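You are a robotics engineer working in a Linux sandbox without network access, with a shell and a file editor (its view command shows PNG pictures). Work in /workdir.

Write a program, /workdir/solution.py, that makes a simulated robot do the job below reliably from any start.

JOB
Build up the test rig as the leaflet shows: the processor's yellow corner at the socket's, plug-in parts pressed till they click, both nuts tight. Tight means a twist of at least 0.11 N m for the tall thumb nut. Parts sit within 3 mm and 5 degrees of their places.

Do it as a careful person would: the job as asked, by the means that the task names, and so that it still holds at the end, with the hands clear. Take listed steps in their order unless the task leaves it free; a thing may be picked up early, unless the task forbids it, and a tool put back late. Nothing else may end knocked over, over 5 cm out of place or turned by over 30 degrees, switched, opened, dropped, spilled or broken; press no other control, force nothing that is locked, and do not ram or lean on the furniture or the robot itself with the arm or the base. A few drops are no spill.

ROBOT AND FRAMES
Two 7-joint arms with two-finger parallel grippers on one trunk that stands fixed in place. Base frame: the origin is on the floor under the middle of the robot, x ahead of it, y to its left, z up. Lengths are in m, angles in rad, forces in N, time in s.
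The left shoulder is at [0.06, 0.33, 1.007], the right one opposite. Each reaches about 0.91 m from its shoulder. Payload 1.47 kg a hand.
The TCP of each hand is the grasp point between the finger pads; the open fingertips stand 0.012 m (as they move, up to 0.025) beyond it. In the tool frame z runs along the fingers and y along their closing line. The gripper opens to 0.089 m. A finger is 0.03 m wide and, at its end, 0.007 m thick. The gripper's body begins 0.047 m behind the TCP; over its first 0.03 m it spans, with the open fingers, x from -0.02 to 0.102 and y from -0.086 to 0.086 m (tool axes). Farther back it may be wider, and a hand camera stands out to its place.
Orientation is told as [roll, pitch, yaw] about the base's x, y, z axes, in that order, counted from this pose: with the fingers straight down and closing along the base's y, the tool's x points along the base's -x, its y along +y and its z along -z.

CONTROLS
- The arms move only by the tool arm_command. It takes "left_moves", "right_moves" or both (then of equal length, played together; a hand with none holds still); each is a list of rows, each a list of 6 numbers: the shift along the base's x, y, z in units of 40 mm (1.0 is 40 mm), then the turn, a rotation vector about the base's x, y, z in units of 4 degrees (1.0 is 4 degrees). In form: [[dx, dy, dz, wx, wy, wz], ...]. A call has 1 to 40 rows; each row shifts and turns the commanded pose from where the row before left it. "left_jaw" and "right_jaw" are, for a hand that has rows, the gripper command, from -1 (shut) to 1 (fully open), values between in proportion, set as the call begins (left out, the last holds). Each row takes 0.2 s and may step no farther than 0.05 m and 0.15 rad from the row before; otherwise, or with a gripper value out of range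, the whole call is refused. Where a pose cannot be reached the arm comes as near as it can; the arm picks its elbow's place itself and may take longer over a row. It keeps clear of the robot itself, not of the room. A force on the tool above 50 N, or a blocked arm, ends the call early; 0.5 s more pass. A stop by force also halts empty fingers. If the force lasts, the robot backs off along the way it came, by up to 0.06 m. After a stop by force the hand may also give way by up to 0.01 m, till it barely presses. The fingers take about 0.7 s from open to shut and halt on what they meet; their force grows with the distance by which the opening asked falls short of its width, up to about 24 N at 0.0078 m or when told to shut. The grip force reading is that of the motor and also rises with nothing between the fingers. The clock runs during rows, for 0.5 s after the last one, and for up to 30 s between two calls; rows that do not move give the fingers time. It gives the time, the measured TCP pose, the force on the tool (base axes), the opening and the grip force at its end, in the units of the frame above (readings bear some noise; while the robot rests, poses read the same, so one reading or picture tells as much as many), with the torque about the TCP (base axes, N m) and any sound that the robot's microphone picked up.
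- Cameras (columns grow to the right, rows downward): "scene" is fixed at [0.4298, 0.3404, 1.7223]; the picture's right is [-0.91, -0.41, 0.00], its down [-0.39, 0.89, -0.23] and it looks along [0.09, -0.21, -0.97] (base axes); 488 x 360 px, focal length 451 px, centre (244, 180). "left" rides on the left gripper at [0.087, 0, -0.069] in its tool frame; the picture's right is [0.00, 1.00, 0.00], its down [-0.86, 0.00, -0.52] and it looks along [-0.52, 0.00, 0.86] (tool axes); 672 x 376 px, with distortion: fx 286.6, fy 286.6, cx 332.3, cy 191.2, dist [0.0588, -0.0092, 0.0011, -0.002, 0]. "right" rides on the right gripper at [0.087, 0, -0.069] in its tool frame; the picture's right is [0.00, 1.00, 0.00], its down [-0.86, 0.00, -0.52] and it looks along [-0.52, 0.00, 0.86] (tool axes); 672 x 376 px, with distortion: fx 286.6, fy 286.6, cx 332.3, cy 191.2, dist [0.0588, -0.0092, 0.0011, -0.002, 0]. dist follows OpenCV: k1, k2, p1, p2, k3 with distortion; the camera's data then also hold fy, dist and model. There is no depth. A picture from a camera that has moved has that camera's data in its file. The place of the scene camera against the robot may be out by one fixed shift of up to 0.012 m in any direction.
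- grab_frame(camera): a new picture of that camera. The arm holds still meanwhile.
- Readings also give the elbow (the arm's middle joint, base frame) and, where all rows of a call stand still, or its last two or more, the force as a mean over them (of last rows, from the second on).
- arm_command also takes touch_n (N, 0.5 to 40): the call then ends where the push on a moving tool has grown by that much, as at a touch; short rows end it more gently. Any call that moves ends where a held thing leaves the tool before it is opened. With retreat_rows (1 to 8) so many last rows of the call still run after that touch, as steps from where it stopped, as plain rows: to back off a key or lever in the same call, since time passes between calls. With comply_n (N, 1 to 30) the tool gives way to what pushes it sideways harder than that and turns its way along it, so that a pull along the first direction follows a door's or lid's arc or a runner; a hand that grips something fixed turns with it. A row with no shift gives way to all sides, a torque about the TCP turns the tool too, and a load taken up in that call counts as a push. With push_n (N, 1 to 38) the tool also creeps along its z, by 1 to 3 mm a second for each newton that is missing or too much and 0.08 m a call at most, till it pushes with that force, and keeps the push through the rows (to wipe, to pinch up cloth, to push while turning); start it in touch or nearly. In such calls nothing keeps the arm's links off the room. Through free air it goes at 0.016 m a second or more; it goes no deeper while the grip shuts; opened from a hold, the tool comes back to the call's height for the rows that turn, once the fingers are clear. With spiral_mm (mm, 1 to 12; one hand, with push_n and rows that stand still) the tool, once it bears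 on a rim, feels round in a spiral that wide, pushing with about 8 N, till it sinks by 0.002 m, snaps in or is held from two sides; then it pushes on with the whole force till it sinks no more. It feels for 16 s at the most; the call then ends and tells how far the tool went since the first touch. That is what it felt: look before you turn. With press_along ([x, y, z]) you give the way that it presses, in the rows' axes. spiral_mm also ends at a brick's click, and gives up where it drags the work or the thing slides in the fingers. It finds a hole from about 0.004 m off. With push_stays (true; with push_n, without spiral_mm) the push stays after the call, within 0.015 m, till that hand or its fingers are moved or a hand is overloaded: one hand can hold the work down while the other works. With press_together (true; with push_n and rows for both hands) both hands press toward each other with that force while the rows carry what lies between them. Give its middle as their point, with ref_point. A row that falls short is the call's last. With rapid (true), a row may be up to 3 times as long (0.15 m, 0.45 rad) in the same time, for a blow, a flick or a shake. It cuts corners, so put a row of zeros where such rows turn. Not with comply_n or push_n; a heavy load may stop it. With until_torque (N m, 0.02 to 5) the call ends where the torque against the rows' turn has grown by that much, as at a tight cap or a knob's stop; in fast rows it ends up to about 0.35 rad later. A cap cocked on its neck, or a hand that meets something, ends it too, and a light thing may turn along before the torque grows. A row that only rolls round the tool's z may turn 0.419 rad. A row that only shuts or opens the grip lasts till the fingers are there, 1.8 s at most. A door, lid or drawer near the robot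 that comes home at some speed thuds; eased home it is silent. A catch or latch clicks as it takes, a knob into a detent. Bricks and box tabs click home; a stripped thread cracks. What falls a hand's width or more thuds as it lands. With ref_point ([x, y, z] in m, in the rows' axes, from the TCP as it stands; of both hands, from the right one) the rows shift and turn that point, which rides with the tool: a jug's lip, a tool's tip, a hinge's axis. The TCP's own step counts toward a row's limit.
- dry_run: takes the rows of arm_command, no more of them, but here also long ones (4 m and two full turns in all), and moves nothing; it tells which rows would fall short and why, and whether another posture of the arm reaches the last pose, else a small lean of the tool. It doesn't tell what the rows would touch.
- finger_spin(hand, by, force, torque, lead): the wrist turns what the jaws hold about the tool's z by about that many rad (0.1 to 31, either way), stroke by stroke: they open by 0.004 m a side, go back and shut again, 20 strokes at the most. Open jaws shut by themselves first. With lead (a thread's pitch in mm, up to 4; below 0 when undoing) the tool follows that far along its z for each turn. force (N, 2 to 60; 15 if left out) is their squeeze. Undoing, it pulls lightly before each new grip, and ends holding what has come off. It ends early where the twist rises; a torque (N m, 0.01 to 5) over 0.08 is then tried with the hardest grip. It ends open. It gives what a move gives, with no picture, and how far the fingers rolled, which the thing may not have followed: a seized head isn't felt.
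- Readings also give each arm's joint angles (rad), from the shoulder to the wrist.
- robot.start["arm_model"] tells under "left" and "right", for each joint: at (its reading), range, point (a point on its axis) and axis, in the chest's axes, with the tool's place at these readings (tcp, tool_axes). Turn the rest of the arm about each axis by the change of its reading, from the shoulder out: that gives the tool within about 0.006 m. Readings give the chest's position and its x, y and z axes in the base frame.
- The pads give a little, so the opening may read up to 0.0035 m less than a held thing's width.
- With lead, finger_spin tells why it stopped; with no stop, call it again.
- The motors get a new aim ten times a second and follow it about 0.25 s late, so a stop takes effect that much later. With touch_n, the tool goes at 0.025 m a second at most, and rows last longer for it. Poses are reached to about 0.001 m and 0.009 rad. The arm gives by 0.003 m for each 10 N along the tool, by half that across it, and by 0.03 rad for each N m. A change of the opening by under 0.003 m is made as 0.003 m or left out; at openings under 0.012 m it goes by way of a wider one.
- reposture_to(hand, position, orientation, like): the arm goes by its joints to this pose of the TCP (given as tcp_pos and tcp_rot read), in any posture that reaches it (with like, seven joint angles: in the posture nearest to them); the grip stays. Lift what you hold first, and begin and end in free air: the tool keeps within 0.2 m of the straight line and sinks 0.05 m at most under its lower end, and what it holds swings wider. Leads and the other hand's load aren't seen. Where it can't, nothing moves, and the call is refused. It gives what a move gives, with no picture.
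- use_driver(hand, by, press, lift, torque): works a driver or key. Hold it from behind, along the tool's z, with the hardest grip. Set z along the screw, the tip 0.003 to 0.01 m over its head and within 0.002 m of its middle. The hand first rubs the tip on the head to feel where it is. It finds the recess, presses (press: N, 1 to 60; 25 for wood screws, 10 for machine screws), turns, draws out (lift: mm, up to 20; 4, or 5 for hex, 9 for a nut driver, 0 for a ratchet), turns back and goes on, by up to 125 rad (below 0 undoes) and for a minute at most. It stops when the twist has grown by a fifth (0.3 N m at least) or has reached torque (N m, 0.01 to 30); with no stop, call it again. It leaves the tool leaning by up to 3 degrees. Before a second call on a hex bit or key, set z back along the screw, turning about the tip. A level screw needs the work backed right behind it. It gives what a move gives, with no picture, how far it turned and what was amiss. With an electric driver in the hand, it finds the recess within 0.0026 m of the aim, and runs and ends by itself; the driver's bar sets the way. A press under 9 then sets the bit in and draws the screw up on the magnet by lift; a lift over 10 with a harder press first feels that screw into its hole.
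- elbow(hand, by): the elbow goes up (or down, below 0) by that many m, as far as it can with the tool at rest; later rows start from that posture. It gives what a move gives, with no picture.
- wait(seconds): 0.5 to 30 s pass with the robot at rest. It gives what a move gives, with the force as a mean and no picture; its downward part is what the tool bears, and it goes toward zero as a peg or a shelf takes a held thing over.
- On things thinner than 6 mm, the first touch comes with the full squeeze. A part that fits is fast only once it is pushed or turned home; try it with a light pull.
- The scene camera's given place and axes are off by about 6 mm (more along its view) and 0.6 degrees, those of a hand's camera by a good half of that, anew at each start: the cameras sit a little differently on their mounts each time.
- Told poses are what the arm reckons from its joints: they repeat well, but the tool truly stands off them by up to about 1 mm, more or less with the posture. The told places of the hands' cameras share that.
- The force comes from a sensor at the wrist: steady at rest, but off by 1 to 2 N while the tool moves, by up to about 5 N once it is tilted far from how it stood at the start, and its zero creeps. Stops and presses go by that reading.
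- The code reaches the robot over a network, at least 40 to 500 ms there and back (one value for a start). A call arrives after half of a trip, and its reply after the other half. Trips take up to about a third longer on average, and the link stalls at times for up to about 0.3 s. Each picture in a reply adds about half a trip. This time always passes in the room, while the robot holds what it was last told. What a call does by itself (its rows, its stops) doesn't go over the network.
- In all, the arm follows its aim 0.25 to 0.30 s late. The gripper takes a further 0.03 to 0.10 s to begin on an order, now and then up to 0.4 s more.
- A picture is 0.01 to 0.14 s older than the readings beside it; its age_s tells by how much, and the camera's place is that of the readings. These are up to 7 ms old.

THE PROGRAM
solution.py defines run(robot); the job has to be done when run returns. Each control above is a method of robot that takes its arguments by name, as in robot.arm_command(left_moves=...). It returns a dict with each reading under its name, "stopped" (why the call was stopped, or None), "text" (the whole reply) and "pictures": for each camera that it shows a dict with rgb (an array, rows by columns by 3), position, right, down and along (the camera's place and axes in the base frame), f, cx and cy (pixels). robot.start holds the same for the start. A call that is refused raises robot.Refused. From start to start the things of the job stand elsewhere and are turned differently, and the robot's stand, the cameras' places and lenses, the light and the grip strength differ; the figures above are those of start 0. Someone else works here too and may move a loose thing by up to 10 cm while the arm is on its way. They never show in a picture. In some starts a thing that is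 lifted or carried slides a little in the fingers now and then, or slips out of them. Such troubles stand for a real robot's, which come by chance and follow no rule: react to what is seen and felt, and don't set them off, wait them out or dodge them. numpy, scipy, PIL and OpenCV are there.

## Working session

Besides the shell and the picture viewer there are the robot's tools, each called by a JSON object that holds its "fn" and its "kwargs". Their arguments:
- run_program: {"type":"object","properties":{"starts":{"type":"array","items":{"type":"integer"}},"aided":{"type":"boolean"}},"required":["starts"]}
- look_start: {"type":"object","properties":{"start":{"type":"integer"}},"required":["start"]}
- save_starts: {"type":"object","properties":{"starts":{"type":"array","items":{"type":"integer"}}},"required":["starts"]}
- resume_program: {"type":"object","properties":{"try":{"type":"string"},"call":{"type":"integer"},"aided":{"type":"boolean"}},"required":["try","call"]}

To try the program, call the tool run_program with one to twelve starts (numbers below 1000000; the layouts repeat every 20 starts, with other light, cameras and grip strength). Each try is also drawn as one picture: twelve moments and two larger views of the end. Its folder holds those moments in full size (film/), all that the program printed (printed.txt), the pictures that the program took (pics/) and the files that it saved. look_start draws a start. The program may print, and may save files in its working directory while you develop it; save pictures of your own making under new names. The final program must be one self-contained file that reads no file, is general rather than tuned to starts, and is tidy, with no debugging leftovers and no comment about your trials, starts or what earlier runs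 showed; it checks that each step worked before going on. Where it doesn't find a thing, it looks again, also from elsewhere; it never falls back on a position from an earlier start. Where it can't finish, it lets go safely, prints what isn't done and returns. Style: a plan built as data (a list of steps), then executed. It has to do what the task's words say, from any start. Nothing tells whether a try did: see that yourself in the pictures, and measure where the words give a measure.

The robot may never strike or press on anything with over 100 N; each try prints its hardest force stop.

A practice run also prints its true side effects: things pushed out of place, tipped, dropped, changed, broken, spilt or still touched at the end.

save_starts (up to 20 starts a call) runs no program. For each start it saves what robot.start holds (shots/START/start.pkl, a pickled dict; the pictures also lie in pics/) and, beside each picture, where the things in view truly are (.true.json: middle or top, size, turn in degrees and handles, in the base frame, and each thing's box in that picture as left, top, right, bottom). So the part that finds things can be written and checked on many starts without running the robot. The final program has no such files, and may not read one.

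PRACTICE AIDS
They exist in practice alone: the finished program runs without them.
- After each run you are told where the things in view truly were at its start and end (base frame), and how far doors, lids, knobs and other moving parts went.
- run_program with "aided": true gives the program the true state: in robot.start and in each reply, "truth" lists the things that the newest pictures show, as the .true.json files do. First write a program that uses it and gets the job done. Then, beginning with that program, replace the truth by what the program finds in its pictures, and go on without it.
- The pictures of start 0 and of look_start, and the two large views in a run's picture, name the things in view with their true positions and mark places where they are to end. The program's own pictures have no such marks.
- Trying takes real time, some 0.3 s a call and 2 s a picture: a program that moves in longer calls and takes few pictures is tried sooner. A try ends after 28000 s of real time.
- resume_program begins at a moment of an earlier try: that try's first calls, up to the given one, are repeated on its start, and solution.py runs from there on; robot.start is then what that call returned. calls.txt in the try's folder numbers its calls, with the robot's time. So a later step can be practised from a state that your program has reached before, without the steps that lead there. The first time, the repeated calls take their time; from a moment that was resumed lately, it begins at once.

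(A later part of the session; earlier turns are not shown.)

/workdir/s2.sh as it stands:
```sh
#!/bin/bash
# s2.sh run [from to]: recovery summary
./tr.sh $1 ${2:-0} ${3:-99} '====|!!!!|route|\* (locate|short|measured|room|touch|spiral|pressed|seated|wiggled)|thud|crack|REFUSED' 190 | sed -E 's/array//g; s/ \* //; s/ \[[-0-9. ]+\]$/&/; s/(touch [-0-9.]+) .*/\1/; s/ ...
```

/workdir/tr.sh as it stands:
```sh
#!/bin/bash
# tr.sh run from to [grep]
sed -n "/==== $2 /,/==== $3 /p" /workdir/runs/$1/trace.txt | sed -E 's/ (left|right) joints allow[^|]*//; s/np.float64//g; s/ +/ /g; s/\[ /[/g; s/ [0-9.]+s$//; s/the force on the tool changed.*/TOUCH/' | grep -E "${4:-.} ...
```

```bash
cd /workdir; cat src/e_vision.py src/f_search.py src/f_stray.py
```

```text
# ---------------------------------------------------------------- vision

TABLE_GREY = 160.0  # pictures are scaled so that the bare table has this value
SHADED_TABLE = (138.0, 138.0, 138.0)
DIM_BRIGHTNESS = (np.eye(3) - 0.5 / 3).astype(np.float32)  # shadows change brightness more than hue


class View:
    """One picture, with its lens and the camera's pose."""

    def __init__(self, picture, tool, opening, mount, balance):
        self.tool, self.pose, self.fingers = tool, tool @ mount, fingers(tool, opening)
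        self.image = picture["rgb"].astype(np.float32) * np.float32(balance)
        self.unhidden = None
        self.size = np.array(self.image.shape[1::-1])
        self.focal = picture["f"]
        self.lens = np.array([[self.focal, 0, picture["cx"]], [0, picture.get("fy", self.focal), picture["cy"]], [0, 0, 1]])
        self.distortion = np.array(picture.get("dist", np.zeros(5)), float)

    def project(self, points):
        """Pixels of points; those that are far outside the picture get -1000."""
        x, y, z = np.moveaxis(apply(inverse(self.pose), points), -1, 0)
        outside = (z < 10) | (np.hypot(x, y) > 1.6 * z)
        z = np.where(outside, 1e6, z)
        x, y = x / z, y / z
        k1, k2, p1, p2, _ = self.distortion
        r2 = x * x + y * y
        radial = 1 + r2 * (k1 + k2 * r2)
        flat = np.stack([x * radial + 2 * p1 * x * y + p2 * (r2 + 2 * x * x),
                         y * radial + 2 * p2 * x * y + p1 * (r2 + 2 * y * y)], -1)
        return np.where(outside[..., None], -1000, flat * self.lens.diagonal()[:2] + self.lens[:2, 2])

    def inside(self, pixels, margin=0):
        return ((pixels >= margin) & (pixels <= self.size - 1 - margin)).all(-1)

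    def shows(self, pixels):
        """Which pixels are in the picture and not hidden by the fingers."""
        if self.unhidden is None:
            coarse = np.stack(np.meshgrid(*[np.arange(1.5, size, 4) for size in self.size]), -1)
            self.unhidden = cv2.erode(np.float32(self.render(coarse, self.fingers)[2] < 0), np.ones((5, 5)))
        return cv2.remap(self.unhidden, np.float32((pixels - 1.5) / 4), None, cv2.INTER_LINEAR) > 0.99

    def sample(self, pixels):
        return cv2.remap(self.image, pixels.astype(np.float32), None, cv2.INTER_LINEAR,
                         borderMode=cv2.BORDER_REPLICATE)

    def render(self, pixels, things):
        """Colour, depth and index of the thing that each pixel should show (-1 for the table)."""
        layout = pixels.shape[:-1]
        flat = cv2.undistortPoints(pixels.reshape(-1, 1, 2).astype(float), self.lens, self.distortion)[:, 0]
        rays = np.c_[flat, np.ones(len(flat))]
        colour = np.tile(SHADED_TABLE, (len(rays), 1))
        depth, owner = np.full(len(rays), 1e4), np.full(len(rays), -1)
        for index, thing in enumerate(things):
            to_camera = inverse(self.pose) @ thing.pose
            near = self._covered(flat, apply(to_camera, thing.shape.corners))
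            if not len(near):
                continue
            eye, near_flat = inverse(to_camera)[:3, 3], flat[near]
            for prism in thing.shape.prisms:
                tried = near[self._covered(near_flat, apply(to_camera, prism.corners))]
                if not len(tried):
                    continue
                slope = rays[tried] @ (to_camera[:3, :3] @ prism.normals.T) + 1e-12
                reach = (prism.offsets - prism.normals @ eye) / slope
                entries = np.where(slope < 0, reach, -np.inf)
                entry = entries.max(1)
                hit = (entry > 0) & (entry < np.where(slope > 0, reach, np.inf).min(1)) & (entry < depth[tried])
                light = np.interp(prism.normals @ thing.pose[2, :3], (0, 1), (thing.shape.side_light, 1))
                colour[tried[hit]] = light[entries[hit].argmax(1), None] * prism.colour
                depth[tried[hit]], owner[tried[hit]] = entry[hit], index
        return colour.reshape(*layout, 3), depth.reshape(layout), owner.reshape(layout)

    @staticmethod
    def _covered(flat, corners):
        if corners[:, 2].min() < 1:
            return np.arange(len(flat) if corners[:, 2].max() > 1 else 0)
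        seen = corners[:, :2] / corners[:, 2:]
        (left, top), (right, bottom) = seen.min(0), seen.max(0)
        return np.flatnonzero((flat[:, 0] >= left) & (flat[:, 0] <= right) & (flat[:, 1] >= top) & (flat[:, 1] <= bottom))


class Edges:
    """A thing's visible edge points in one view, and how well each matches at shifts across its edge."""

    PROFILE = np.arange(-4.75, 5, 0.5)  # pixels across an edge
    BLUR = np.exp(-0.5 * (np.arange(-2, 2.1, 0.5) / 0.85) ** 2)

    def __init__(self, view, thing, others, reach):
        shape, scene = thing.shape, [thing, *others, *view.fingers]
        to_eye = apply(inverse(thing.pose), view.pose[:3, 3]) - shape.points
        points = apply(thing.pose, shape.points)
        pixels = view.project(points)
        along = view.project(apply(thing.pose, shape.points + 0.1 * shape.tangents)) - pixels
        depths = apply(inverse(view.pose), points)[:, 2]
        facing = np.maximum(*[(to_eye * normals).sum(1) for normals in shape.faces]) > 0
        chosen = np.flatnonzero(facing & view.inside(pixels, 6) & (np.hypot(*along.T) * depths > 0.025 * view.focal))
        self.view, self.points = view, points[:0]
        if len(chosen):
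            chosen = chosen[view.render(pixels[chosen], scene)[1] > depths[chosen] - 0.3]
        if not len(chosen):
            return
        pixels, along = pixels[chosen], along[chosen] / np.hypot(*along[chosen].T)[:, None]
        across = along[:, ::-1] * (1, -1)
        drawn, _, owner = view.render(pixels[:, None] + across[:, None] * self.PROFILE[:, None], scene)
        middle = len(self.PROFILE) // 2
        clear = (np.linalg.norm(drawn[:, middle] - drawn[:, middle - 1], axis=1) > 18) & (owner <= len(others)).all(1)
        self.chosen, self.points, self.pixels, self.across = chosen[clear], points[chosen[clear]], pixels[clear], across[clear]
        if len(self.points):
            self._match(drawn[clear], along[clear], reach)

    def _match(self, drawn, along, reach):
        windows = np.lib.stride_tricks.sliding_window_view
        expected = windows(drawn @ DIM_BRIGHTNESS, len(self.BLUR), 1) @ (self.BLUR / self.BLUR.sum())
        expected -= expected.mean(1, keepdims=True)
        width, steps = expected.shape[1], int(2 * reach) + 1
        offsets = (np.arange(width + 2 * steps) - (width - 1) / 2 - steps) * 0.5
        line = self.pixels[:, None] + self.across[:, None] * offsets[:, None]
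        seen = np.mean([self.view.sample(line + k * along[:, None]) for k in (-1, 0, 1)], 0) @ DIM_BRIGHTNESS
        seen = windows(seen, width, 1)
        seen = seen - seen.mean(-1, keepdims=True)
        energy = (expected ** 2).sum((1, 2))[:, None]
        self.scores = np.einsum("nskw,nwk->ns", seen, expected) / np.sqrt(
            energy * ((seen ** 2).sum((2, 3)) + 0.03 * energy + 3 * width * 1.2 ** 2))
        self.shifts = np.arange(-steps, steps + 1) * 0.5
        before, here, after = self.scores[:, :-2], self.scores[:, 1:-1], self.scores[:, 2:]
        self.strengths = np.where((here > before) & (here >= after), np.clip((here - 0.5) / 0.4, 0, 1) ** 2, 0)
        self.peaks = self.shifts[1:-1] + 0.25 * (after - before) / np.maximum(2 * here - before - after, 1e-6)

    def travel(self, motion):
        """How many pixels across their edges a motion takes the points."""
        return ((self.view.project(apply(motion, self.points)) - self.pixels) * self.across).sum(-1)

    def pull(self, moved, width):
        """For each point, the way left to the matching peaks near it, and their weight."""
        ways = self.peaks - moved[:, None]
        weights = self.strengths * np.exp(-0.5 * (ways / width) ** 2)
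        total = weights.sum(1) + 1e-9
        return (weights * ways).sum(1) / total, total / (total + 0.15) * weights.max(1) ** 0.25


@dataclass
class Fit:
    motion: np.ndarray  # takes the things to where they are seen
    change: np.ndarray  # the same as a twist of the frame that the fit went by
    information: np.ndarray  # on that twist
    quality: float  # how well the edges in view match, 0 to 1
    count: int  # how many edge points are in view

    def move(self, things):
        for thing in things:
            thing.pose = self.motion @ thing.pose


def moved(things, motion):
    return [Thing(thing.name, thing.shape, motion @ thing.pose) for thing in things]


def fit(things, views, others, spread, about=None, reaches=(6, 3, 2)):
    """Moves a rigid group onto its edges in the views, with six spreads (mm, degrees) as the prior.

    The spreads are counted in the frame `about`, by default the base's axes at the first thing's middle.
    """
    about = at(*things[0].middle) if about is None else about
    prior = np.diag(1 / (np.array(spread) * (1, 1, 1, DEG, DEG, DEG)) ** 2)
    nudges = np.diag([0.01] * 3 + [1e-4] * 3)
    six, information = np.zeros(6), np.zeros((6, 6))
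    for reach in reaches:
        drawn_at = about @ twist(six)
        group = moved(things, drawn_at @ inverse(about))
        sets = [Edges(view, thing, [other for other in (*group, *others) if other is not thing], reach)
                for view in views for thing in group]
        sets = [edges for edges in sets if len(edges.points)]
        if not sets:
            return Fit(np.eye(4), np.zeros(6), np.zeros((6, 6)), 0.0, 0)

        def travels(change):
            return [edges.travel(about @ twist(change) @ inverse(drawn_at)) for edges in sets]

        jacobian = np.array([np.concatenate(travels(six + nudge)) / nudge.max() for nudge in nudges]).T
        for width in np.geomspace(0.6 * reach, 0.6, 8):
            ways, weights = np.hstack([edges.pull(gone, width) for edges, gone in zip(sets, travels(six))])
            weights /= 0.8 ** 2 * max(1, len(weights) / 300)
            information = jacobian.T * weights @ jacobian
            six = six + np.linalg.solve(information + prior, jacobian.T @ (weights * ways) - prior @ six)
    matches = np.concatenate([(edges.scores * (np.abs(edges.shifts - gone[:, None]) < 0.8)).max(1)
                              for edges, gone in zip(sets, travels(six))])
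    quality = float(np.clip((matches - 0.3) / 0.5, 0, 1).mean())
    return Fit(about @ twist(six) @ inverse(about), six, information, quality, len(matches))


# ---------------------------------------------------------------- searching the table

CELL = 2.0
AREA = np.array([(160.0, -460.0), (960.0, 560.0)])
CELLS = np.stack(np.meshgrid(*[np.arange(*AREA[:, k], CELL) for k in (0, 1)], indexing="ij"), -1)


def contrast(colours):
    """How colours differ from the table's, in brightness and in two kinds of hue."""
    logs = np.log((colours + 25) / (TABLE_GREY + 25))
    return (logs @ np.array([(0.2, 0.2, 0.2), (1.4, -1.4, 0), (0.6, 0.6, -1.2)]).T).astype(np.float32)


def mosaic(views, height):
    """The contrast seen from straight above at one height over the table, and where anything was seen."""
    points = np.dstack([CELLS, np.full(CELLS.shape[:2], TABLE_Z + height)])
    total, weights = np.zeros(points.shape, np.float32), np.zeros(points.shape[:2], np.float32)
    for view in views:
        pixels = view.project(points)
        rays = view.pose[:3, 3] - points
        distances = np.linalg.norm(rays, axis=2)
        weight = (rays[..., 2] / distances) ** 14 * (300 / distances) ** 2 * view.shows(pixels)
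        total += weight[..., None] * contrast(view.sample(pixels))
        weights += weight
    return total / (weights[..., None] + 1e-12), weights > 1e-4


def top_view(things):
    """The contrast that things show from above, round the base's origin, and which cells they and their border cover."""
    outlines = [(apply(thing.pose, prism.corners), prism.colour) for thing in things for prism in thing.shape.prisms]
    half = int(max(np.hypot(*corners[:, :2].T).max() for corners, _ in outlines) / CELL) + 5
    canvas = np.full((4 * (2 * half + 1),) * 2 + (4,), (*SHADED_TABLE, 0), np.float32)
    for corners, colour in sorted(outlines, key=lambda outline: outline[0][:, 2].max()):
        pixels = np.round((corners[:, 1::-1] / CELL + half + 0.5) * 4 - 0.5).astype(np.int32)
        cv2.fillConvexPoly(canvas, cv2.convexHull(pixels), (*colour, 1))
    canvas = cv2.resize(canvas, (2 * half + 1,) * 2, interpolation=cv2.INTER_AREA)
    return contrast(canvas[..., :3]), cv2.dilate(np.float32(canvas[..., 3] > 0.2), np.ones((7, 7)))


def sharpened(contrasts):
    """Contrasts with their grain smoothed and the broad shadows and glare taken out."""
    contrasts = cv2.GaussianBlur(contrasts, (0, 0), 0.8)
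    contrasts[..., 0] = 1.5 * (contrasts[..., 0] - 0.75 * cv2.GaussianBlur(contrasts[..., 0], (0, 0), 6))
    return contrasts


def sightings(things, views, yaws, count, allowed=True):
    """The best matches for a group of things that is given about the base's origin, as (match, pose of that origin)."""
    corners = apply(things[0].pose, things[0].shape.corners)
    seen = sharpened(mosaic(views, 0.6 * corners[:, 2].max())[0])
    energy = (seen ** 2).sum(2)
    best, best_yaw = np.full(energy.shape, -1.0), np.zeros(energy.shape)
    for yaw in yaws:
        drawn, cover = top_view(moved(things, at(yaw=yaw)))
        drawn = sharpened(drawn) * cover[..., None]
        shared = sum(cv2.filter2D(seen[..., k], -1, drawn[..., k], borderType=cv2.BORDER_CONSTANT) for k in range(3))
        match = 2 * shared / (cv2.filter2D(energy, -1, cover, borderType=cv2.BORDER_CONSTANT) + (drawn ** 2).sum())
        best_yaw[match > best] = yaw
        best = np.maximum(best, match)
    best, found = np.where(allowed, best, -1), []
    for _ in range(count):
        cell = np.unravel_index(best.argmax(), best.shape)
        found.append((best[cell], at(*CELLS[cell], TABLE_Z, best_yaw[cell])))
        best[np.linalg.norm(CELLS - CELLS[cell], axis=2) < 0.3 * CELL * len(cover)] = -1
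    return found


def best_views(views, place, count=2):
    """The views that show a place nearest and most nearly from above."""
    def worth(view):
        ray = view.pose[:3, 3] - place
        return ray[2] / length(ray) ** 2 * view.shows(view.project(place[None, None])).item()

    return [view for view in sorted(views, key=worth, reverse=True)[:count] if worth(view) > 0]


def search(things, views, others, allowed=True):
    """Where on the table a group given about the base's origin is seen, and how surely (0 to 1)."""
    results = [(0.0, None)]
    steps = int(np.clip(np.hypot(*things[0].vertices[:, :2].T).max(), 18, 60))
    for match, origin in sightings(things, views, np.arange(steps) * 360 / steps, 4, allowed):
        if match > max(0.25, max(result[0] for result in results)):
            group = moved(things, origin)
            seen = fit(group, best_views(views, group[0].middle), others, (6, 6, 0.01, 0.01, 0.01, 6), reaches=(7, 4, 2))
            results.append((match * seen.quality, seen.motion @ origin))
    return max(results, key=lambda result: result[0])


# ---------------------------------------------------------------- finding a part in any attitude

DIRECTIONS = Rotation.random(4000, random_state=0).apply(UP)
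DIRECTIONS = cv2.kmeans(np.float32(DIRECTIONS), 110, None, (cv2.TERM_CRITERIA_MAX_ITER, 20, 0), 1, cv2.KMEANS_PP_CENTERS)[2]


def likeness(one, other, tolerances):
    """How alike two contrasts are, from 0 to 1; their three parts lie along the first axis."""
    return np.exp(sum((a - b) ** 2 * np.float32(-0.5 / tolerance ** 2) for a, b, tolerance in zip(one, other, tolerances)))


class Portraits:
    """How a shape looks from all directions: points on it and, every fourth, just beside it, with contrasts and weights."""

    COUNT = 240

    def __init__(self, shape, chance):
        self.radius = length(shape.high - shape.low) / 2
        across = np.linspace(-1, 1, 64) * (self.radius + 6) / 220
        pixels = np.stack(np.meshgrid(across, across), -1)
        camera = View({"rgb": np.zeros((1, 1, 3)), "f": 1, "cx": 0, "cy": 0}, FINGERS_DOWN, 0, at(z=-220), 1)
        rays = np.dstack([pixels, np.ones((64, 64))])
        cell, beside = (across[1] - across[0]) * 220, np.arange(self.COUNT) % 4 == 3
        portraits = []
        for direction in DIRECTIONS:
            attitude = frame(axes=Rotation.align_vectors([UP], [direction])[0].as_matrix())
            colour, depth, owner = camera.render(pixels, [Thing("part", shape, attitude @ at(*-shape.middle))])
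            away, nearest = distance_transform_edt(owner < 0, cell, return_indices=True)
            points = apply(inverse(attitude) @ camera.pose, rays * depth[tuple(nearest)][..., None]).reshape(-1, 3)
            chosen = np.where(beside, chance.choice(np.flatnonzero((away > 1.5) & (away < 3 + cell)), self.COUNT),
                              np.resize(chance.permutation(np.flatnonzero(owner == 0)), self.COUNT))
            portraits.append((points[chosen].T, contrast(colour[tuple(nearest)]).reshape(-1, 3)[chosen].T,
                              np.where(beside, -1.5, 1) * (owner == 0).sum() * cell ** 2 / (0.75 * self.COUNT)))
        self.points, self.contrasts, self.weights = (np.array(column, np.float32) for column in zip(*portraits))


class Surprise:
    """What a view shows, without its distortion, and how well the things that are known explain it."""

    SIZE, FOCAL = (560, 300), 230

    def __init__(self, view, things, corner):
        self.to_camera = np.float32(inverse(view.pose))
        lens = np.array([[self.FOCAL, 0, self.SIZE[0] / 2 - 0.5], [0, self.FOCAL, self.SIZE[1] / 2 - 0.5], [0, 0, 1]])
        pixels = cv2.initUndistortRectifyMap(view.lens, view.distortion, None, lens, self.SIZE, cv2.CV_32FC2)[0]
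        drawn, depth, _ = view.render(pixels, [*view.fingers, *things])
        seen, drawn = (np.moveaxis(contrast(colours), -1, 0) for colours in (view.sample(pixels), drawn))
        self.seen = seen.reshape(3, -1)
        self.explained = np.max([likeness(seen, np.roll(drawn, shift, (1, 2)), (0.2, 0.13, 0.13))
                                 for shift in ((0, 0), (0, 1), (1, 0), (0, -1), (-1, 0))], 0).ravel()
        floor = [block(*(corner + 15 - way), *(2 * np.abs(way) + (way == 0) * 4000), (TABLE_Z - 1, TABLE_Z), HOLE) for way in np.eye(2) * 500]
        self.explained[view.render(pixels, [Thing("floor", Shape(floor, 500), at())])[2].ravel() == 0] += 0.5
        self.explained = np.minimum(self.explained, 1)
        self.depth = np.float32(np.pad((depth * view.shows(pixels))[1:-1, 1:-1], 1)).ravel()

    def pixels(self, x, y, z):
        """The flat indices of the pixels for points in the camera's frame, and which points are in sight."""
        scale = self.FOCAL / np.maximum(z, 10)
        column, row = (np.clip(way * scale + size / 2, 0, size - 1).astype(np.int32) for way, size in zip((x, y), self.SIZE))
        indices = row * self.SIZE[0] + column
        return indices, np.maximum(z, 10) < self.depth.take(indices) + 2

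    def support(self, indices, contrasts):
        """How much better some contrasts explain pixels than the known things do, from -1 to 1."""
        return likeness(self.seen.take(indices, 1), contrasts, (0.3, 0.27, 0.27)) - self.explained.take(indices)

    def gain(self, portraits, places, attitudes, count):
        """The area that a part would explain, for many places of its middle and attitudes."""
        places, attitudes = np.float32(apply(self.to_camera, places)), self.to_camera[:3, :3] @ np.float32(attitudes)
        which = (np.einsum("nk,nkj->nj", -places, attitudes) @ DIRECTIONS.T).argmax(1)
        indices, in_sight = self.pixels(*(attitudes @ portraits.points[which, :, :count] + places[..., None]).swapaxes(0, 1))
        support = self.support(indices, portraits.contrasts[which, :, :count].swapaxes(0, 1)) * in_sight
        weights = portraits.weights[which, :count]
        return (np.where(weights > 0, support, np.maximum(support, 0)) * weights).sum(1) * portraits.COUNT / count


def likely_places(portraits, surprises, round_about, corner):
    """The places over the table at which the views agree best on colours of the part that nothing else explains."""
    cells = np.stack(np.meshgrid(*[middle + np.arange(-230, 230, CELL) for middle in round_about]), -1)
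    points = np.float32([np.dstack([cells, np.full(cells.shape[:2], TABLE_Z + height)]) for height in range(3, 70, 7)])
    supports = []
    for surprise in surprises:
        every = np.arange(len(surprise.depth))
        support = np.max([surprise.support(every, colour) for colour in portraits.contrasts[::4, :, 0]], 0)
        indices, in_sight = surprise.pixels(*np.moveaxis(apply(surprise.to_camera, points), -1, 0))
        supports.append(support.take(indices) * in_sight)
    width = 0.25 * portraits.radius / CELL
    blobs = np.array([cv2.GaussianBlur(agreed, (0, 0), width) - 0.8 * cv2.GaussianBlur(agreed, (0, 0), 3 * width)
                      for agreed in np.maximum(np.mean(supports, 0) - 0.5 * np.std(supports, 0), 0)])
    blobs *= (cells > corner).all(-1) / (1 + (np.linalg.norm(cells - round_about, axis=2) / 150) ** 2)
    places = []
    for _ in range(10):
        places.append(points[np.unravel_index(blobs.argmax(), blobs.shape)])
        blobs[:, np.linalg.norm(cells - places[-1][:2], axis=2) < 0.8 * portraits.radius] = -1
    return places


def distinct(poses, count):
    """The first poses that differ from all before them."""
    chosen = []
    for pose in poses:
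        if all(length(pose[:3, 3] - other[:3, 3]) > 6 or (pose[:3, :3] * other[:3, :3]).sum() < 2.8 for other in chosen):
            chosen.append(pose)
            if len(chosen) == count:
                break
    return chosen


def relief(things):
    """The height of the table and of what stands on it, in cells of 1 mm."""
    heights = np.full(np.int32(AREA[1] - AREA[0]), TABLE_Z, np.float32)
    for corners in sorted((apply(thing.pose, prism.corners) for thing in things for prism in thing.shape.prisms),
                          key=lambda corners: corners[:, 2].max()):
        cv2.fillConvexPoly(heights, cv2.convexHull(np.int32(corners[:, 1::-1] - AREA[0, ::-1])), corners[:, 2].max())
    return heights


def headroom(ground, points):
    """How far points are over a relief."""
    cells = np.clip(points[..., :2] - AREA[0], 0, np.array(ground.shape) - 1).astype(int)
    return points[..., 2] - ground[cells[..., 0], cells[..., 1]]


@dataclass(order=True)
class Sighting:
    score: float
    quality: float
    pose: np.ndarray = field(compare=False)


class Locator:
    """Finds a part that may lie anyhow, among known things, in some views. It moves frames at the part's middle."""

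    TURNS = [at(), turned(x=180), turned(y=180), *[at(yaw=yaw) for yaw in (45, 90, 135, 180, 270)]]
    FACES = [at(), turned(x=180), turned(x=90), turned(x=-90), turned(y=90), turned(y=-90)]

    def __init__(self, shape, views, others, corner):
        self.shape, self.views, self.others, self.corner = shape, views, others, corner
        self.chance = np.random.default_rng(0)
        self.portraits = Portraits(shape, self.chance)
        self.surprises = [Surprise(view, others, corner) for view in views]
        self.widened, self.narrowed, self.solid = (change(relief(others), np.ones((size, size)))  # slots are not solid
                                                   for change, size in ((cv2.dilate, 5), (cv2.erode, 5), (cv2.erode, 15)))
        self.surface = np.vstack([shape.vertices - shape.middle, *self.portraits.points[:, :, :48:4].swapaxes(1, 2)])

    def gains(self, poses, count):
        return np.mean([surprise.gain(self.portraits, poses[:, :3, 3], poses[:, :3, :3], count)
                        for surprise in self.surprises], 0)

    def improve(self, poses, spreads, count=Portraits.COUNT, freedom=1, tries=20):
        """Takes the best of some random steps from each pose, again and again; returns the best pose first."""
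        for spread in spreads:
            layout = (len(poses), tries, 6)
            steps = spread * self.chance.normal(size=layout) * self.chance.uniform(0.2, 1, layout) * freedom
            steps[:, 0] = 0
            near = np.repeat(poses, tries, 0)
            near[:, :3, 3] += steps[..., :3].reshape(-1, 3) * (4 + 0.3 * self.portraits.radius)
            near[:, :3, :3] = Rotation.from_rotvec(steps[..., 3:].reshape(-1, 3)).as_matrix() @ near[:, :3, :3]
            gains = self.gains(near, count).reshape(-1, tries)
            poses = near[gains.argmax(1) + tries * np.arange(len(poses))]
        return poses[np.argsort(-gains.max(1))]

    def rest_heights(self, poses, ground):
        """How high the part's middle would be if it were lowered from each pose onto the ground."""
        points = self.surface @ poses[:, :3, :3].transpose(0, 2, 1) + poses[:, None, :3, 3]
        return poses[:, 2, 3] - headroom(ground, points).min(1)

    def toppled(self, pose, steps):
        """The pose after the part has been let tip, by some steps of 3 degrees, as long as that lowers it."""
        tips = [np.eye(3), *[rotation(3 * DEG * np.array([np.cos(way), np.sin(way), 0])) for way in np.arange(16) * np.pi / 8]]
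        for _ in range(steps):
            near = np.array([frame(pose[:3, 3], tip @ pose[:3, :3]) for tip in tips])
            heights = self.rest_heights(near, self.widened)
            pose = raised(near[heights.argmin()], heights.min() - pose[2, 3])
        return pose

    def fitted(self, pose):
        """The nearest pose that fits the edges, with how strongly edges, colours and gravity speak for it."""
        part = Thing("part", self.shape, pose @ at(*-self.shape.middle))
        seen = fit([part], self.views, self.others, (3, 3, 3, 8, 8, 8), reaches=(6, 3, 2))
        pose = seen.motion @ pose
        hovers = pose[2, 3] - self.toppled(pose, 6)[2, 3]
        dips, sinks = (self.rest_heights(pose[None], ground)[0] - pose[2, 3] for ground in (self.narrowed, self.solid))
        rests = np.clip(1.35 - 0.25 * max(hovers, dips), 0.3, 1) * np.clip(2 - 0.5 * sinks, 0.05, 1)
        score = (seen.quality - 0.4) * seen.count * max(self.gains(pose[None], Portraits.COUNT)[0], 1)
        return Sighting(score * rests if score > 0 else score, seen.quality, pose)

    def resting_at(self, place, face):
        """Sightings that start from resting on one face, in the headings that suit best."""
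        poses = np.array([at(*place, yaw) @ face for yaw in range(0, 360, 45)])
        for spreads in ((0.5, 0.4, 0.3), (0.2, 0.15, 0.1)):
            poses[:, 2, 3] = self.rest_heights(poses, self.narrowed)
            poses = self.improve(poses, spreads, freedom=(1, 1, 0, 0, 0, 0.7))
        return map(self.fitted, distinct(poses, round(75 / self.portraits.radius)))

    def find(self, last_pose):
        """The best sighting round about the place where the part was last."""
        last = last_pose @ at(*self.shape.middle)
        lying = [at(*place, yaw) @ face for place in likely_places(self.portraits, self.surprises, last[:2, 3], self.corner)
                 for face in self.FACES for yaw in range(0, 360, 45)]
        lying = self.improve(np.array(lying), (0.6, 0.6, 0.5, 0.4, 0.3, 0.2), 60)
        lying = self.improve(np.array(distinct(lying, 40)), np.geomspace(0.4, 0.06, 10))
        fallen = [shifted(last, (x, y, TABLE_Z + height - last[2, 3]))
                  for x in (-20, 0, 20) for y in (-20, 0, 20) for height in range(5, 75, 10)]
        fallen = self.improve(np.array(fallen), np.geomspace(0.25, 0.05, 10))
        found = [self.fitted(pose) for pose in distinct(lying, 7) + distinct(fallen, 3)]
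        if max(found).quality > 0.35:
            found += [seen for face in self.FACES for seen in self.resting_at(max(found).pose[:3, 3], face)]
        found += [self.fitted(self.toppled(pose, 20)) for pose in distinct([seen.pose for seen in sorted(found, reverse=True)], 3)]
        return self.refine(max(found).pose @ at(*-self.shape.middle))

    def refine(self, pose):
        """The best sighting near a pose; the part is taken to be turned over only if that fits clearly better."""
        best = self.fitted(pose @ at(*self.shape.middle))
        bases = distinct([best.pose, self.toppled(best.pose, 20)], 2)
        turned_over = self.improve(np.vstack([base @ self.TURNS for base in bases])[1:], np.geomspace(0.15, 0.04, 8))
        rival = max(map(self.fitted, turned_over[:9]))
        best = rival if rival.score > best.score + 0.05 * abs(best.score) else best
        return Sighting(best.score, best.quality, best.pose @ at(*-self.shape.middle))
```

```bash
cd /workdir; for s in 8 9 10 11; do echo "#### $s"; ./s2.sh 013_start$s | cut -c1-230; done | head -c 24000
```

```text
#### 8

==== 0 long heat sink (call 38)
 route take set_down ('r', (11.8), 'w48.2/62.2', '', 'slant', 45, 25, ([-21., 0., 21.]), ([0.7, 0. , -0.7]))
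!!!! long heat sink: it lies otherwise than planned
 route take hand_over install ('l', (3.9), 'w18.0/28.0', '', 'slant', 0, 70, ([-21., -0., 9.]), ([1., -0., 0.])) ('r', (1.4), 'w48.2/58.2', '', 'slant', 90, 0, ([0., 0., 30.]) | short 0.11
!!!! long heat sink: DELIBERATE DROP
locate#36 q0.61 s140556 [504.31 -36.4 775.01] tilt 170
locate#45 q0.67 s193460 [504.5 -37.03 775.15] tilt 170
 route take hand_over install ('l', (5.5), 'w12.0/22.0', '', 'slant', 0, 100, ([1., -4., -13.]), ([-0.1, 0.2, 1. ])) ('r', (1.4), 'w48.2/58.2', '', 'slant', 170, 0, ([0., 0.,  | short 0.15 | REFUSED reposture_to it found no way th
==== 1 square heat sink (call 121)
 route take install ('r', (0.9), 'w28.0/42.0', '', 'slant', 0, 0, ([0., 0., 30.]), ([0., 0., -1.])) | short 0.14 | heard: thud
!!!! square heat sink: DELIBERATE DROP
locate#67 q0.82 s421821 [551.59 -152.62 747.62] tilt 2
 route take install ('r', (0.9), 'w28.0/42.0', '', 'slant', 0, 0, ([0., 0., 30.]), ([0., 0., -1.])) | short 0.17 | touch 0.13 | pressed -1.37
==== 2 processor (call 168)
 route take install ('r', (2.3), 'w40.3/54.3', '', 'slant', 0, 0, ([0., 0., 24.]), ([0., 0., -1.])) | short -0.07
!!!! processor: DELIBERATE DROP
locate#82 q0.94 s740712 [328.18 -200.49 760.56] tilt 1
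 route take install ('r', (2.3), 'w40.3/54.3', '', 'slant', 1, 0, ([0., 0., 25.]), ([0., 0., -1.])) | short 0.16
!!!! processor: the fingers did not close on it
locate#89 q0.88 s64179 [328.49 -200.33 760.39] tilt 0
 route take install ('r', (2.1), 'w40.3/54.3', '', 'slant', 0, 0, ([0., 0., 25.]), ([0., 0., -1.])) | short 0.21
!!!! processor: the fingers did not close on it
locate#96 q0.87 s65674 [329.6 -200.38 760.76] tilt 0
 route take set_down ('r', (3.1), 'w40.3/50.3', '', 'slant', 0, 0, ([0., 14., 19.]), ([-0., -0., -1.])) | short -0.33
locate#103 q0.99 s175398 [610.96 0.8 742.77] tilt 1
 route take install ('r', (4.9), 'w40.3/50.3', 'g', 'slant', 0, 1, ([-0., 15., 24.]), ([0., 0., -1.])) | short 0.13
!!!! processor: the fingers did not close on it
locate#110 q1.00 s180848 [611.07 0.75 742.52] tilt 0
 route take install ('r', (4.8), 'w40.3/50.3', 'g', 'slant', 0, 0, ([-16., -0., 24.]), ([0., 0., -1.])) | short -0.18
!!!! processor: the fingers did not close on it
locate#117 q0.99 s206737 [611.31 0.44 742.94] tilt 1
 route take install ('r', (4.6), 'w40.3/50.3', 'g', 'slant', 0, 1, ([-0., -16., 24.]), ([0., 0., -1.])) | short 0.08
!!!! processor: the fingers did not close on it
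locate#124 q1.00 s217488 [611.87 -0.16 742.54] tilt 0
 route take install ('l', (5.4), 'w40.3/50.3', 'g', 'slant', 0, 0, ([15., -0., 24.]), ([0., 0., -1.])) | short 0.04
!!!! processor: the fingers did not close on it
locate#131 q0.99 s230600 [612.75 -0.64 742.5 ] tilt 1
 route take install ('r', (7.4), 'w40.3/50.3', 'g', 'slant', 0, 1, ([-0., -16., 24.]), ([0., 0., -1.])) | short -0.17
!!!! processor: the fingers did not close on it
locate#138 q0.99 s212685 [612.53 -0.59 742.35] tilt 0
 route take install ('r', (7.6), 'w40.3/50.3', 'g', 'slant', 0, 0, ([-0., -0., 24.]), ([0., 0., -1.])) | short -0.28
!!!! processor: the fingers did not close on it
!!!! FAILED processor 10 attempts failed
==== 3 cooler (call 473)
 route take install ('r', (0.8), 'w55.0/69.0', '', 'slant', 0, 0, ([0., 0., 32.]), ([0., 0., -1.])) | short -0.3
!!!! cooler: DELIBERATE DROP
locate#148 q0.94 s1418199 [452.81 -222.53 751.52] tilt 0
 route take install ('r', (0.8), 'w55.0/69.0', '', 'slant', 0, 0, ([0., 0., 32.]), ([0., 0., -1.])) | short 0.01 | touch 0.09 | pressed 0.09 | seated 0.75 [0.36 -0.02 -0.06 0.23 0.45 0.16]
==== 4 first thumb nut (call 523)
 route take install ('r', (2.4), 'w17.8/31.8', '', 'slant', 0, 0, ([0., 0., 49.]), ([0., 0., -1.])) | short -0.26 | heard: thud
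!!!! first thumb nut: DELIBERATE DROP
locate#163 q0.86 s131829 [279.18 -250.91 752.94] tilt 111
 route take hand_over install ('r', (5.9), 'w12.3/22.3', '', 'slant', 0, 91, ([16., 1., -3.]), ([-0.9, -0.1, 0.4])) ('l', (2.4), 'w17.8/27.8', '', 'slant', 111, 0, ([0., 0., 4 | short 6.15
!!!! first thumb nut: the fingers met something on the way to it
locate#170 q0.87 s130964 [279.07 -252.04 753.01] tilt 110
 route take hand_over install ('r', (5.9), 'w12.3/22.3', '', 'slant', 0, 90, ([-1., 16., -3.]), ([0.1, -0.9, 0.3])) ('l', (2.4), 'w17.8/27.8', '', 'slant', 110, 0, ([0., 0., 4 | short 6.27
!!!! first thumb nut: the fingers met something on the way to it
locate#177 q0.87 s133230 [278.86 -252.72 752.5 ] tilt 110
 route take hand_over install ('r', (5.9), 'w12.3/22.3', '', 'slant', 0, 90, ([-16., -1., -3.]), ([0.9, 0.1, 0.3])) ('l', (2.4), 'w17.8/27.8', '', 'slant', 110, 0, ([0., 0., 4 | short 6.9
!!!! first thumb nut: the fingers met something on the way to it
locate#184 q0.87 s134609 [279.02 -252.37 752.62] tilt 109
 route take hand_over install ('r', (7.5), 'w12.3/22.3', '', 'slant', 12, 101, ([-1., 13., -19.]), ([0.1, -0.9, 0.5])) ('l', (2.4), 'w17.8/27.8', '', 'slant', 109, 0, ([0., 0. | short 3.26
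!!!! first thumb nut: the fingers met something on the way to it
locate#191 q0.87 s135202 [279.29 -252.37 752.28] tilt 108
 route take hand_over install ('r', (8.5), 'w12.4/22.4', '', 'slant', 0, 88, ([-2., 17., -3.]), ([0.1, -0.9, 0.3])) ('l', (2.4), 'w17.8/27.8', '', 'slant', 108, 0, ([0., 0., 4 | short 7.22
!!!! first thumb nut: the fingers met something on the way to it
locate#198 q0.87 s134546 [279.1 -252.57 752.74] tilt 109
 route take hand_over install ('r', (9.8), 'w12.1/22.1', 'g', 'slant', 13, 76, ([0., 13., -19.]), ([-0. , -0.9, 0.5])) ('l', (2.4), 'w17.8/27.8', '', 'slant', 109, 0, ([0., 0. | short 3.3 | measured 0.65 [-2.82 -1.09 1.39 -5.11 -1
==== 5 second thumb nut (call 738)
 route take install ('r', (2.2), 'w17.8/31.8', '', 'slant', 0, 0, ([0., 0., 49.]), ([0., 0., -1.])) | short 0.26
!!!! second thumb nut: DELIBERATE DROP
locate#223 q0.93 s76819 [353.7 -258.79 764.39] tilt 0
 route take install ('r', (2.1), 'w17.8/31.8', '', 'slant', 0, 0, ([0., 0., 49.]), ([0., 0., -1.])) | short -0.22 | touch 4.49 | pressed 0.19 | seated 0.9 [0.13 0.16 -0.33 -0.34 0.09 0.68]
==== 6 fan (call 794)
 route take install ('r', (1.3), 'w50.0/64.0', '', 'slant', 0, 0, ([-0., -1., 28.]), ([0., 0., -1.])) | short 0.28
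!!!! fan: DELIBERATE DROP
locate#238 q0.97 s1229973 [570.18 -266.27 745.91] tilt 0
 route take install ('r', (1.3), 'w50.0/64.0', '', 'slant', 0, 0, ([-0., -1., 28.]), ([0., 0., -1.])) | short 0.26 | touch 3.92 | spiral 1.22 | pressed -0.18
==== 11 start module (call 843)
 route take install ('l', (1.7), 'w13.9/27.9', '', 'slant', 0, 0, ([0., 0., 35.]), ([0., 0., -1.])) | short -0.66
!!!! start module: DELIBERATE DROP
locate#253 q0.86 s28325 [321.14 81.6 750.66] tilt 4
 route take install ('l', (1.8), 'w13.9/27.9', '', 'slant', 4, 5, ([-3., 0., 36.]), ([-0.1, 0. , -1. ])) | short -0.27 | touch 7.07 | spiral 2.27 | pressed -1.43
==== 12 beeper (call 894)
 route take install ('l', (2.6), 'w13.2/27.2', '', 'slant', 0, 0, ([0., 0., 35.]), ([0., 0., -1.])) | short -0.09
!!!! beeper: DELIBERATE DROP
locate#271 q0.72 s21191 [341.82 238.15 759.11] tilt 179
locate#280 q0.76 s22169 [342. 238.06 758.78] tilt 180
 route take hand_over install ('l', (13.0), 'w12.6/22.6', '', 'slant', 12, 108, ([-6., -0., -9.]), ([-0.2, 0. , 1. ])) ('r', (7.0), 'w13.2/23.2', '', 'slant', 160, 20, ([-0.,  | short -0.01 | measured 0.77 [1.21 0.14 -1.06 1.7 -3.
!!!! cpu 948
#### 9

#### 10

==== 0 long heat sink (call 38)
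 route take set_down ('r', (11.8), 'w48.2/62.2', '', 'slant', 45, 25, ([-21., 0., 21.]), ([0.7, 0. , -0.7])) | short 0.4
!!!! long heat sink: DELIBERATE DROP
locate#33 q0.95 s356962 [729.46 -260.62 746.04] tilt 89
 route take set_down ('r', (11.8), 'w48.2/62.2', '', 'slant', 45, 25, ([-21., 0., 21.]), ([0.7, 0. , -0.7])) | short -0.0
 route take install ('r', (1.0), 'w11.8/25.8', '', 'slant', 0, 0, ([0., 0., 30.]), ([0., 0., -1.])) | short -0.17 | touch 0.36 | pressed -1.14
==== 1 square heat sink (call 106)
 route take install ('r', (0.9), 'w28.0/42.0', '', 'slant', 0, 0, ([0., 0., 30.]), ([0., 0., -1.])) | short -0.36 | heard: thud
!!!! square heat sink: DELIBERATE DROP
locate#54 q0.78 s391953 [563.75 -223.13 747.52] tilt 1
locate#63 q0.83 s403716 [563.94 -223.3 747.11] tilt 1
 route take install ('r', (0.9), 'w28.0/42.0', '', 'slant', 0, 0, ([0., 0., 30.]), ([0., 0., -1.])) | short 0.38 | touch 0.17 | pressed -1.13
==== 2 processor (call 165)
 route take install ('r', (2.2), 'w40.3/54.3', '', 'slant', 0, 0, ([0., 0., 24.]), ([0., 0., -1.])) | short 0.36 | heard: thud
!!!! processor: DELIBERATE DROP
locate#78 q0.99 s401876 [417.42 -167.92 747.75] tilt 14
 route take install ('r', (8.3), 'w40.3/50.3', 'g', 'slant', 12, 3, ([-7., -1., 25.]), ([0., 0., -1.])) | short 0.43
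!!!! processor: the fingers did not close on it
locate#85 q0.98 s424019 [417.05 -169.74 746.96] tilt 12
 route take set_down ('r', (8.9), 'w40.3/50.3', 'g', 'slant', 24, 13, ([-1., -1., 25.]), ([-0.2, 0. , -1. ])) | short -0.52
locate#92 q0.99 s371963 [357.83 -30.01 742.57] tilt 0
 route take install ('r', (2.0), 'w40.3/54.3', '', 'slant', 0, 0, ([0., 0., 25.]), ([0., 0., -1.])) | short 0.39
!!!! processor: the fingers did not close on it
locate#99 q0.99 s392811 [358.36 -29.79 742.1 ] tilt 1
 route take install ('r', (6.2), 'w40.3/50.3', 'g', 'slant', 0, 1, ([0., 16., 25.]), ([-0., -0., -1.])) | short 0.09
!!!! processor: the fingers did not close on it
locate#106 q0.99 s388708 [358.42 -29.16 742.4 ] tilt 0
 route take install ('r', (5.8), 'w40.3/50.3', 'g', 'slant', 0, 0, ([-23., 0., 24.]), ([0., -0., -1.])) | short 0.22
!!!! processor: the fingers did not close on it
locate#113 q0.99 s406192 [358.99 -29.4 742.14] tilt 0
 route take install ('r', (6.1), 'w40.3/50.3', 'g', 'slant', 0, 0, ([10., 0., 25.]), ([0., -0., -1.])) | short -0.06
!!!! processor: the fingers did not close on it
locate#120 q0.99 s416220 [358.91 -29.47 742.08] tilt 0
 route take install ('r', (7.9), 'w40.3/50.3', 'g', 'slant', 0, 0, ([0., -16., 25.]), ([-0., -0., -1.])) | short -0.08
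!!!! processor: the fingers did not close on it
locate#127 q0.99 s414879 [359.02 -28.97 742.49] tilt 0
 route take install ('r', (6.0), 'w40.3/50.3', 'g', 'slant', 0, 0, ([26., 0., 24.]), ([0., -0., -1.])) | short 0.27
!!!! processor: the fingers did not close on it
locate#134 q0.99 s398451 [358.62 -28.87 742.32] tilt 0
 route take install ('r', (7.5), 'w40.3/50.3', 'g', 'slant', 0, 0, ([-0., -0., 25.]), ([0., -0., -1.])) | short 0.3
!!!! processor: the fingers did not close on it
!!!! FAILED processor 10 attempts failed
==== 3 cooler (call 471)
 route take install ('r', (0.8), 'w55.0/69.0', '', 'slant', 0, 0, ([0., 0., 32.]), ([0., 0., -1.])) | short 0.36
!!!! cooler: DELIBERATE DROP
locate#144 q0.95 s1776371 [480.46 -234.36 751.15] tilt 0
 route take install ('r', (0.8), 'w55.0/69.0', '', 'slant', 0, 0, ([0., 0., 32.]), ([0., 0., -1.])) | short 0.45 | touch -0.25 | pressed -0.25 | seated 0.75 [0.67 0.28 -0.1 0.13 0.35 -0.19]
==== 4 first thumb nut (call 520)
 route take install ('r', (2.2), 'w17.8/31.8', '', 'slant', 0, 0, ([0., 0., 49.]), ([0., 0., -1.])) | short -0.3
!!!! first thumb nut: DELIBERATE DROP
locate#159 q0.89 s140429 [365.44 -271.24 755.25] tilt 83
 route take set_down ('r', (5.0), 'w32.7/42.7', '', 'slant', 25, 14, ([15., 20., 16.]), ([-1. , -0.3, -0. ])) | short -0.4
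locate#166 q0.89 s141680 [552.66 -194.02 747.06] tilt 84
 route take hand_over install ('r', (6.0), 'w12.5/22.5', '', 'slant', 0, 64, ([-20., 6., 4.]), ([0.9, -0.3, -0.1])) ('l', (2.4), 'w17.8/27.8', '', 'slant', 84, 0, ([0., 0., 49 | short 0.46 | measured 0.85 [-0.42 -0.08 -0.45 -0.65 
==== 5 second thumb nut (call 614)
 route take install ('r', (2.1), 'w17.8/31.8', '', 'slant', 0, 0, ([0., 0., 49.]), ([0., 0., -1.])) | short 0.32 | heard: thud
!!!! second thumb nut: DELIBERATE DROP
locate#191 q0.95 s80579 [483.26 -158.78 756. ] tilt 0
locate#200 q0.93 s62293 [483.23 -158.66 756.1 ] tilt 0
 route take install ('r', (2.0), 'w17.8/31.8', '', 'slant', 0, 0, ([0., 0., 49.]), ([0., 0., -1.])) | short 0.31 | touch 4.97 | pressed -0.13 | seated 0.88 [-0.18 0.19 -0.12 -0.05 0.14 0.01]
==== 6 fan (call 677)
 route take install ('r', (1.3), 'w50.0/64.0', '', 'slant', 0, 0, ([-1., 0., 28.]), ([0., 0., -1.])) | short -0.39
!!!! fan: DELIBERATE DROP
locate#215 q0.98 s1247210 [642.9 -203.4 745.36] tilt 0
 route take install ('r', (1.3), 'w50.0/64.0', '', 'slant', 0, 0, ([-0., -1., 28.]), ([0., 0., -1.])) | short -0.14 | touch 2.28 | spiral 1.08 | pressed -0.12
==== 11 start module (call 725)
 route take install ('l', (1.6), 'w13.9/27.9', '', 'slant', 0, 0, ([0., 0., 35.]), ([0., 0., -1.])) | short -0.0 | heard: thud
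!!!! start module: DELIBERATE DROP
locate#230 q0.80 s38385 [407.26 119.61 758.37] tilt 3
 route take install ('l', (1.5), 'w13.9/27.9', '', 'slant', 3, 0, ([0., 0., 35.]), ([0., 0., -1.])) | short 0.11 | touch 6.69 | spiral -1.81 | wiggled | wiggled | REFUSED reposture_to it found no way there; nothing moved | measure
!!!! start module: it did not click home
 route set_down ('l', (2.5), 'w13.9/21.9', '', 'slant', 90, 0, ([1., -0., 33.]), ([-0.1, -0. , -1. ]))
locate#247 q0.82 s22141 [478.97 347.66 750.43] tilt 5
 route take install ('l', (1.4), 'w13.9/27.9', '', 'slant', 5, 0, ([0., 0., 35.]), ([0., 0., -1.])) | short 0.0 | touch 6.71 | spiral 7.91 | wiggled | wiggled | REFUSED reposture_to it found no way there; nothing moved | measured 
!!!! start module: it did not click home
 route install ('l', (0.3), 'w13.9/21.9', '', 'slant', 90, 3, ([0., 1., 36.]), ([-0., -0., -1.])) | REFUSED reposture_to it found no way there; nothing moved | touch 7.06 | spiral -1.44 | wiggled | wiggled | REFUSED reposture_to i
!!!! start module: it did not click home
 route set_down ('l', (2.5), 'w14.4/22.4', '', 'slant', 90, 0, ([2., 2., 35.]), ([-0.1, -0. , -1. ]))
locate#274 q0.81 s20088 [478.45 346.97 750.31] tilt 4
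 route take install ('l', (1.4), 'w13.9/27.9', '', 'slant', 4, 0, ([0., 0., 35.]), ([0., 0., -1.])) | short -0.48 | touch 6.89 | spiral 2.69 | pressed -0.71
==== 12 beeper (call 930)
 route take install ('l', (2.3), 'w13.2/27.2', '', 'slant', 0, 0, ([0., 0., 35.]), ([0., 0., -1.])) | short -0.68 | heard: thud
!!!! beeper: DELIBERATE DROP
locate#292 q0.77 s23103 [392.19 202.61 759.09] tilt 179
locate#301 q0.72 s21133 [391.99 202.87 758.98] tilt 179
 route take hand_over install ('l', (12.8), 'w12.6/22.6', '', 'slant', 12, 107, ([0., -6., -10.]), ([-0. , -0.2, 1. ])) ('r', (7.0), 'w13.2/23.2', '', 'slant', 160, 20, ([-4., | short -0.22 | measured 0.84 [0.22 0.02 -0.57 0.09 -2
!!!! cpu 810
#### 11
```

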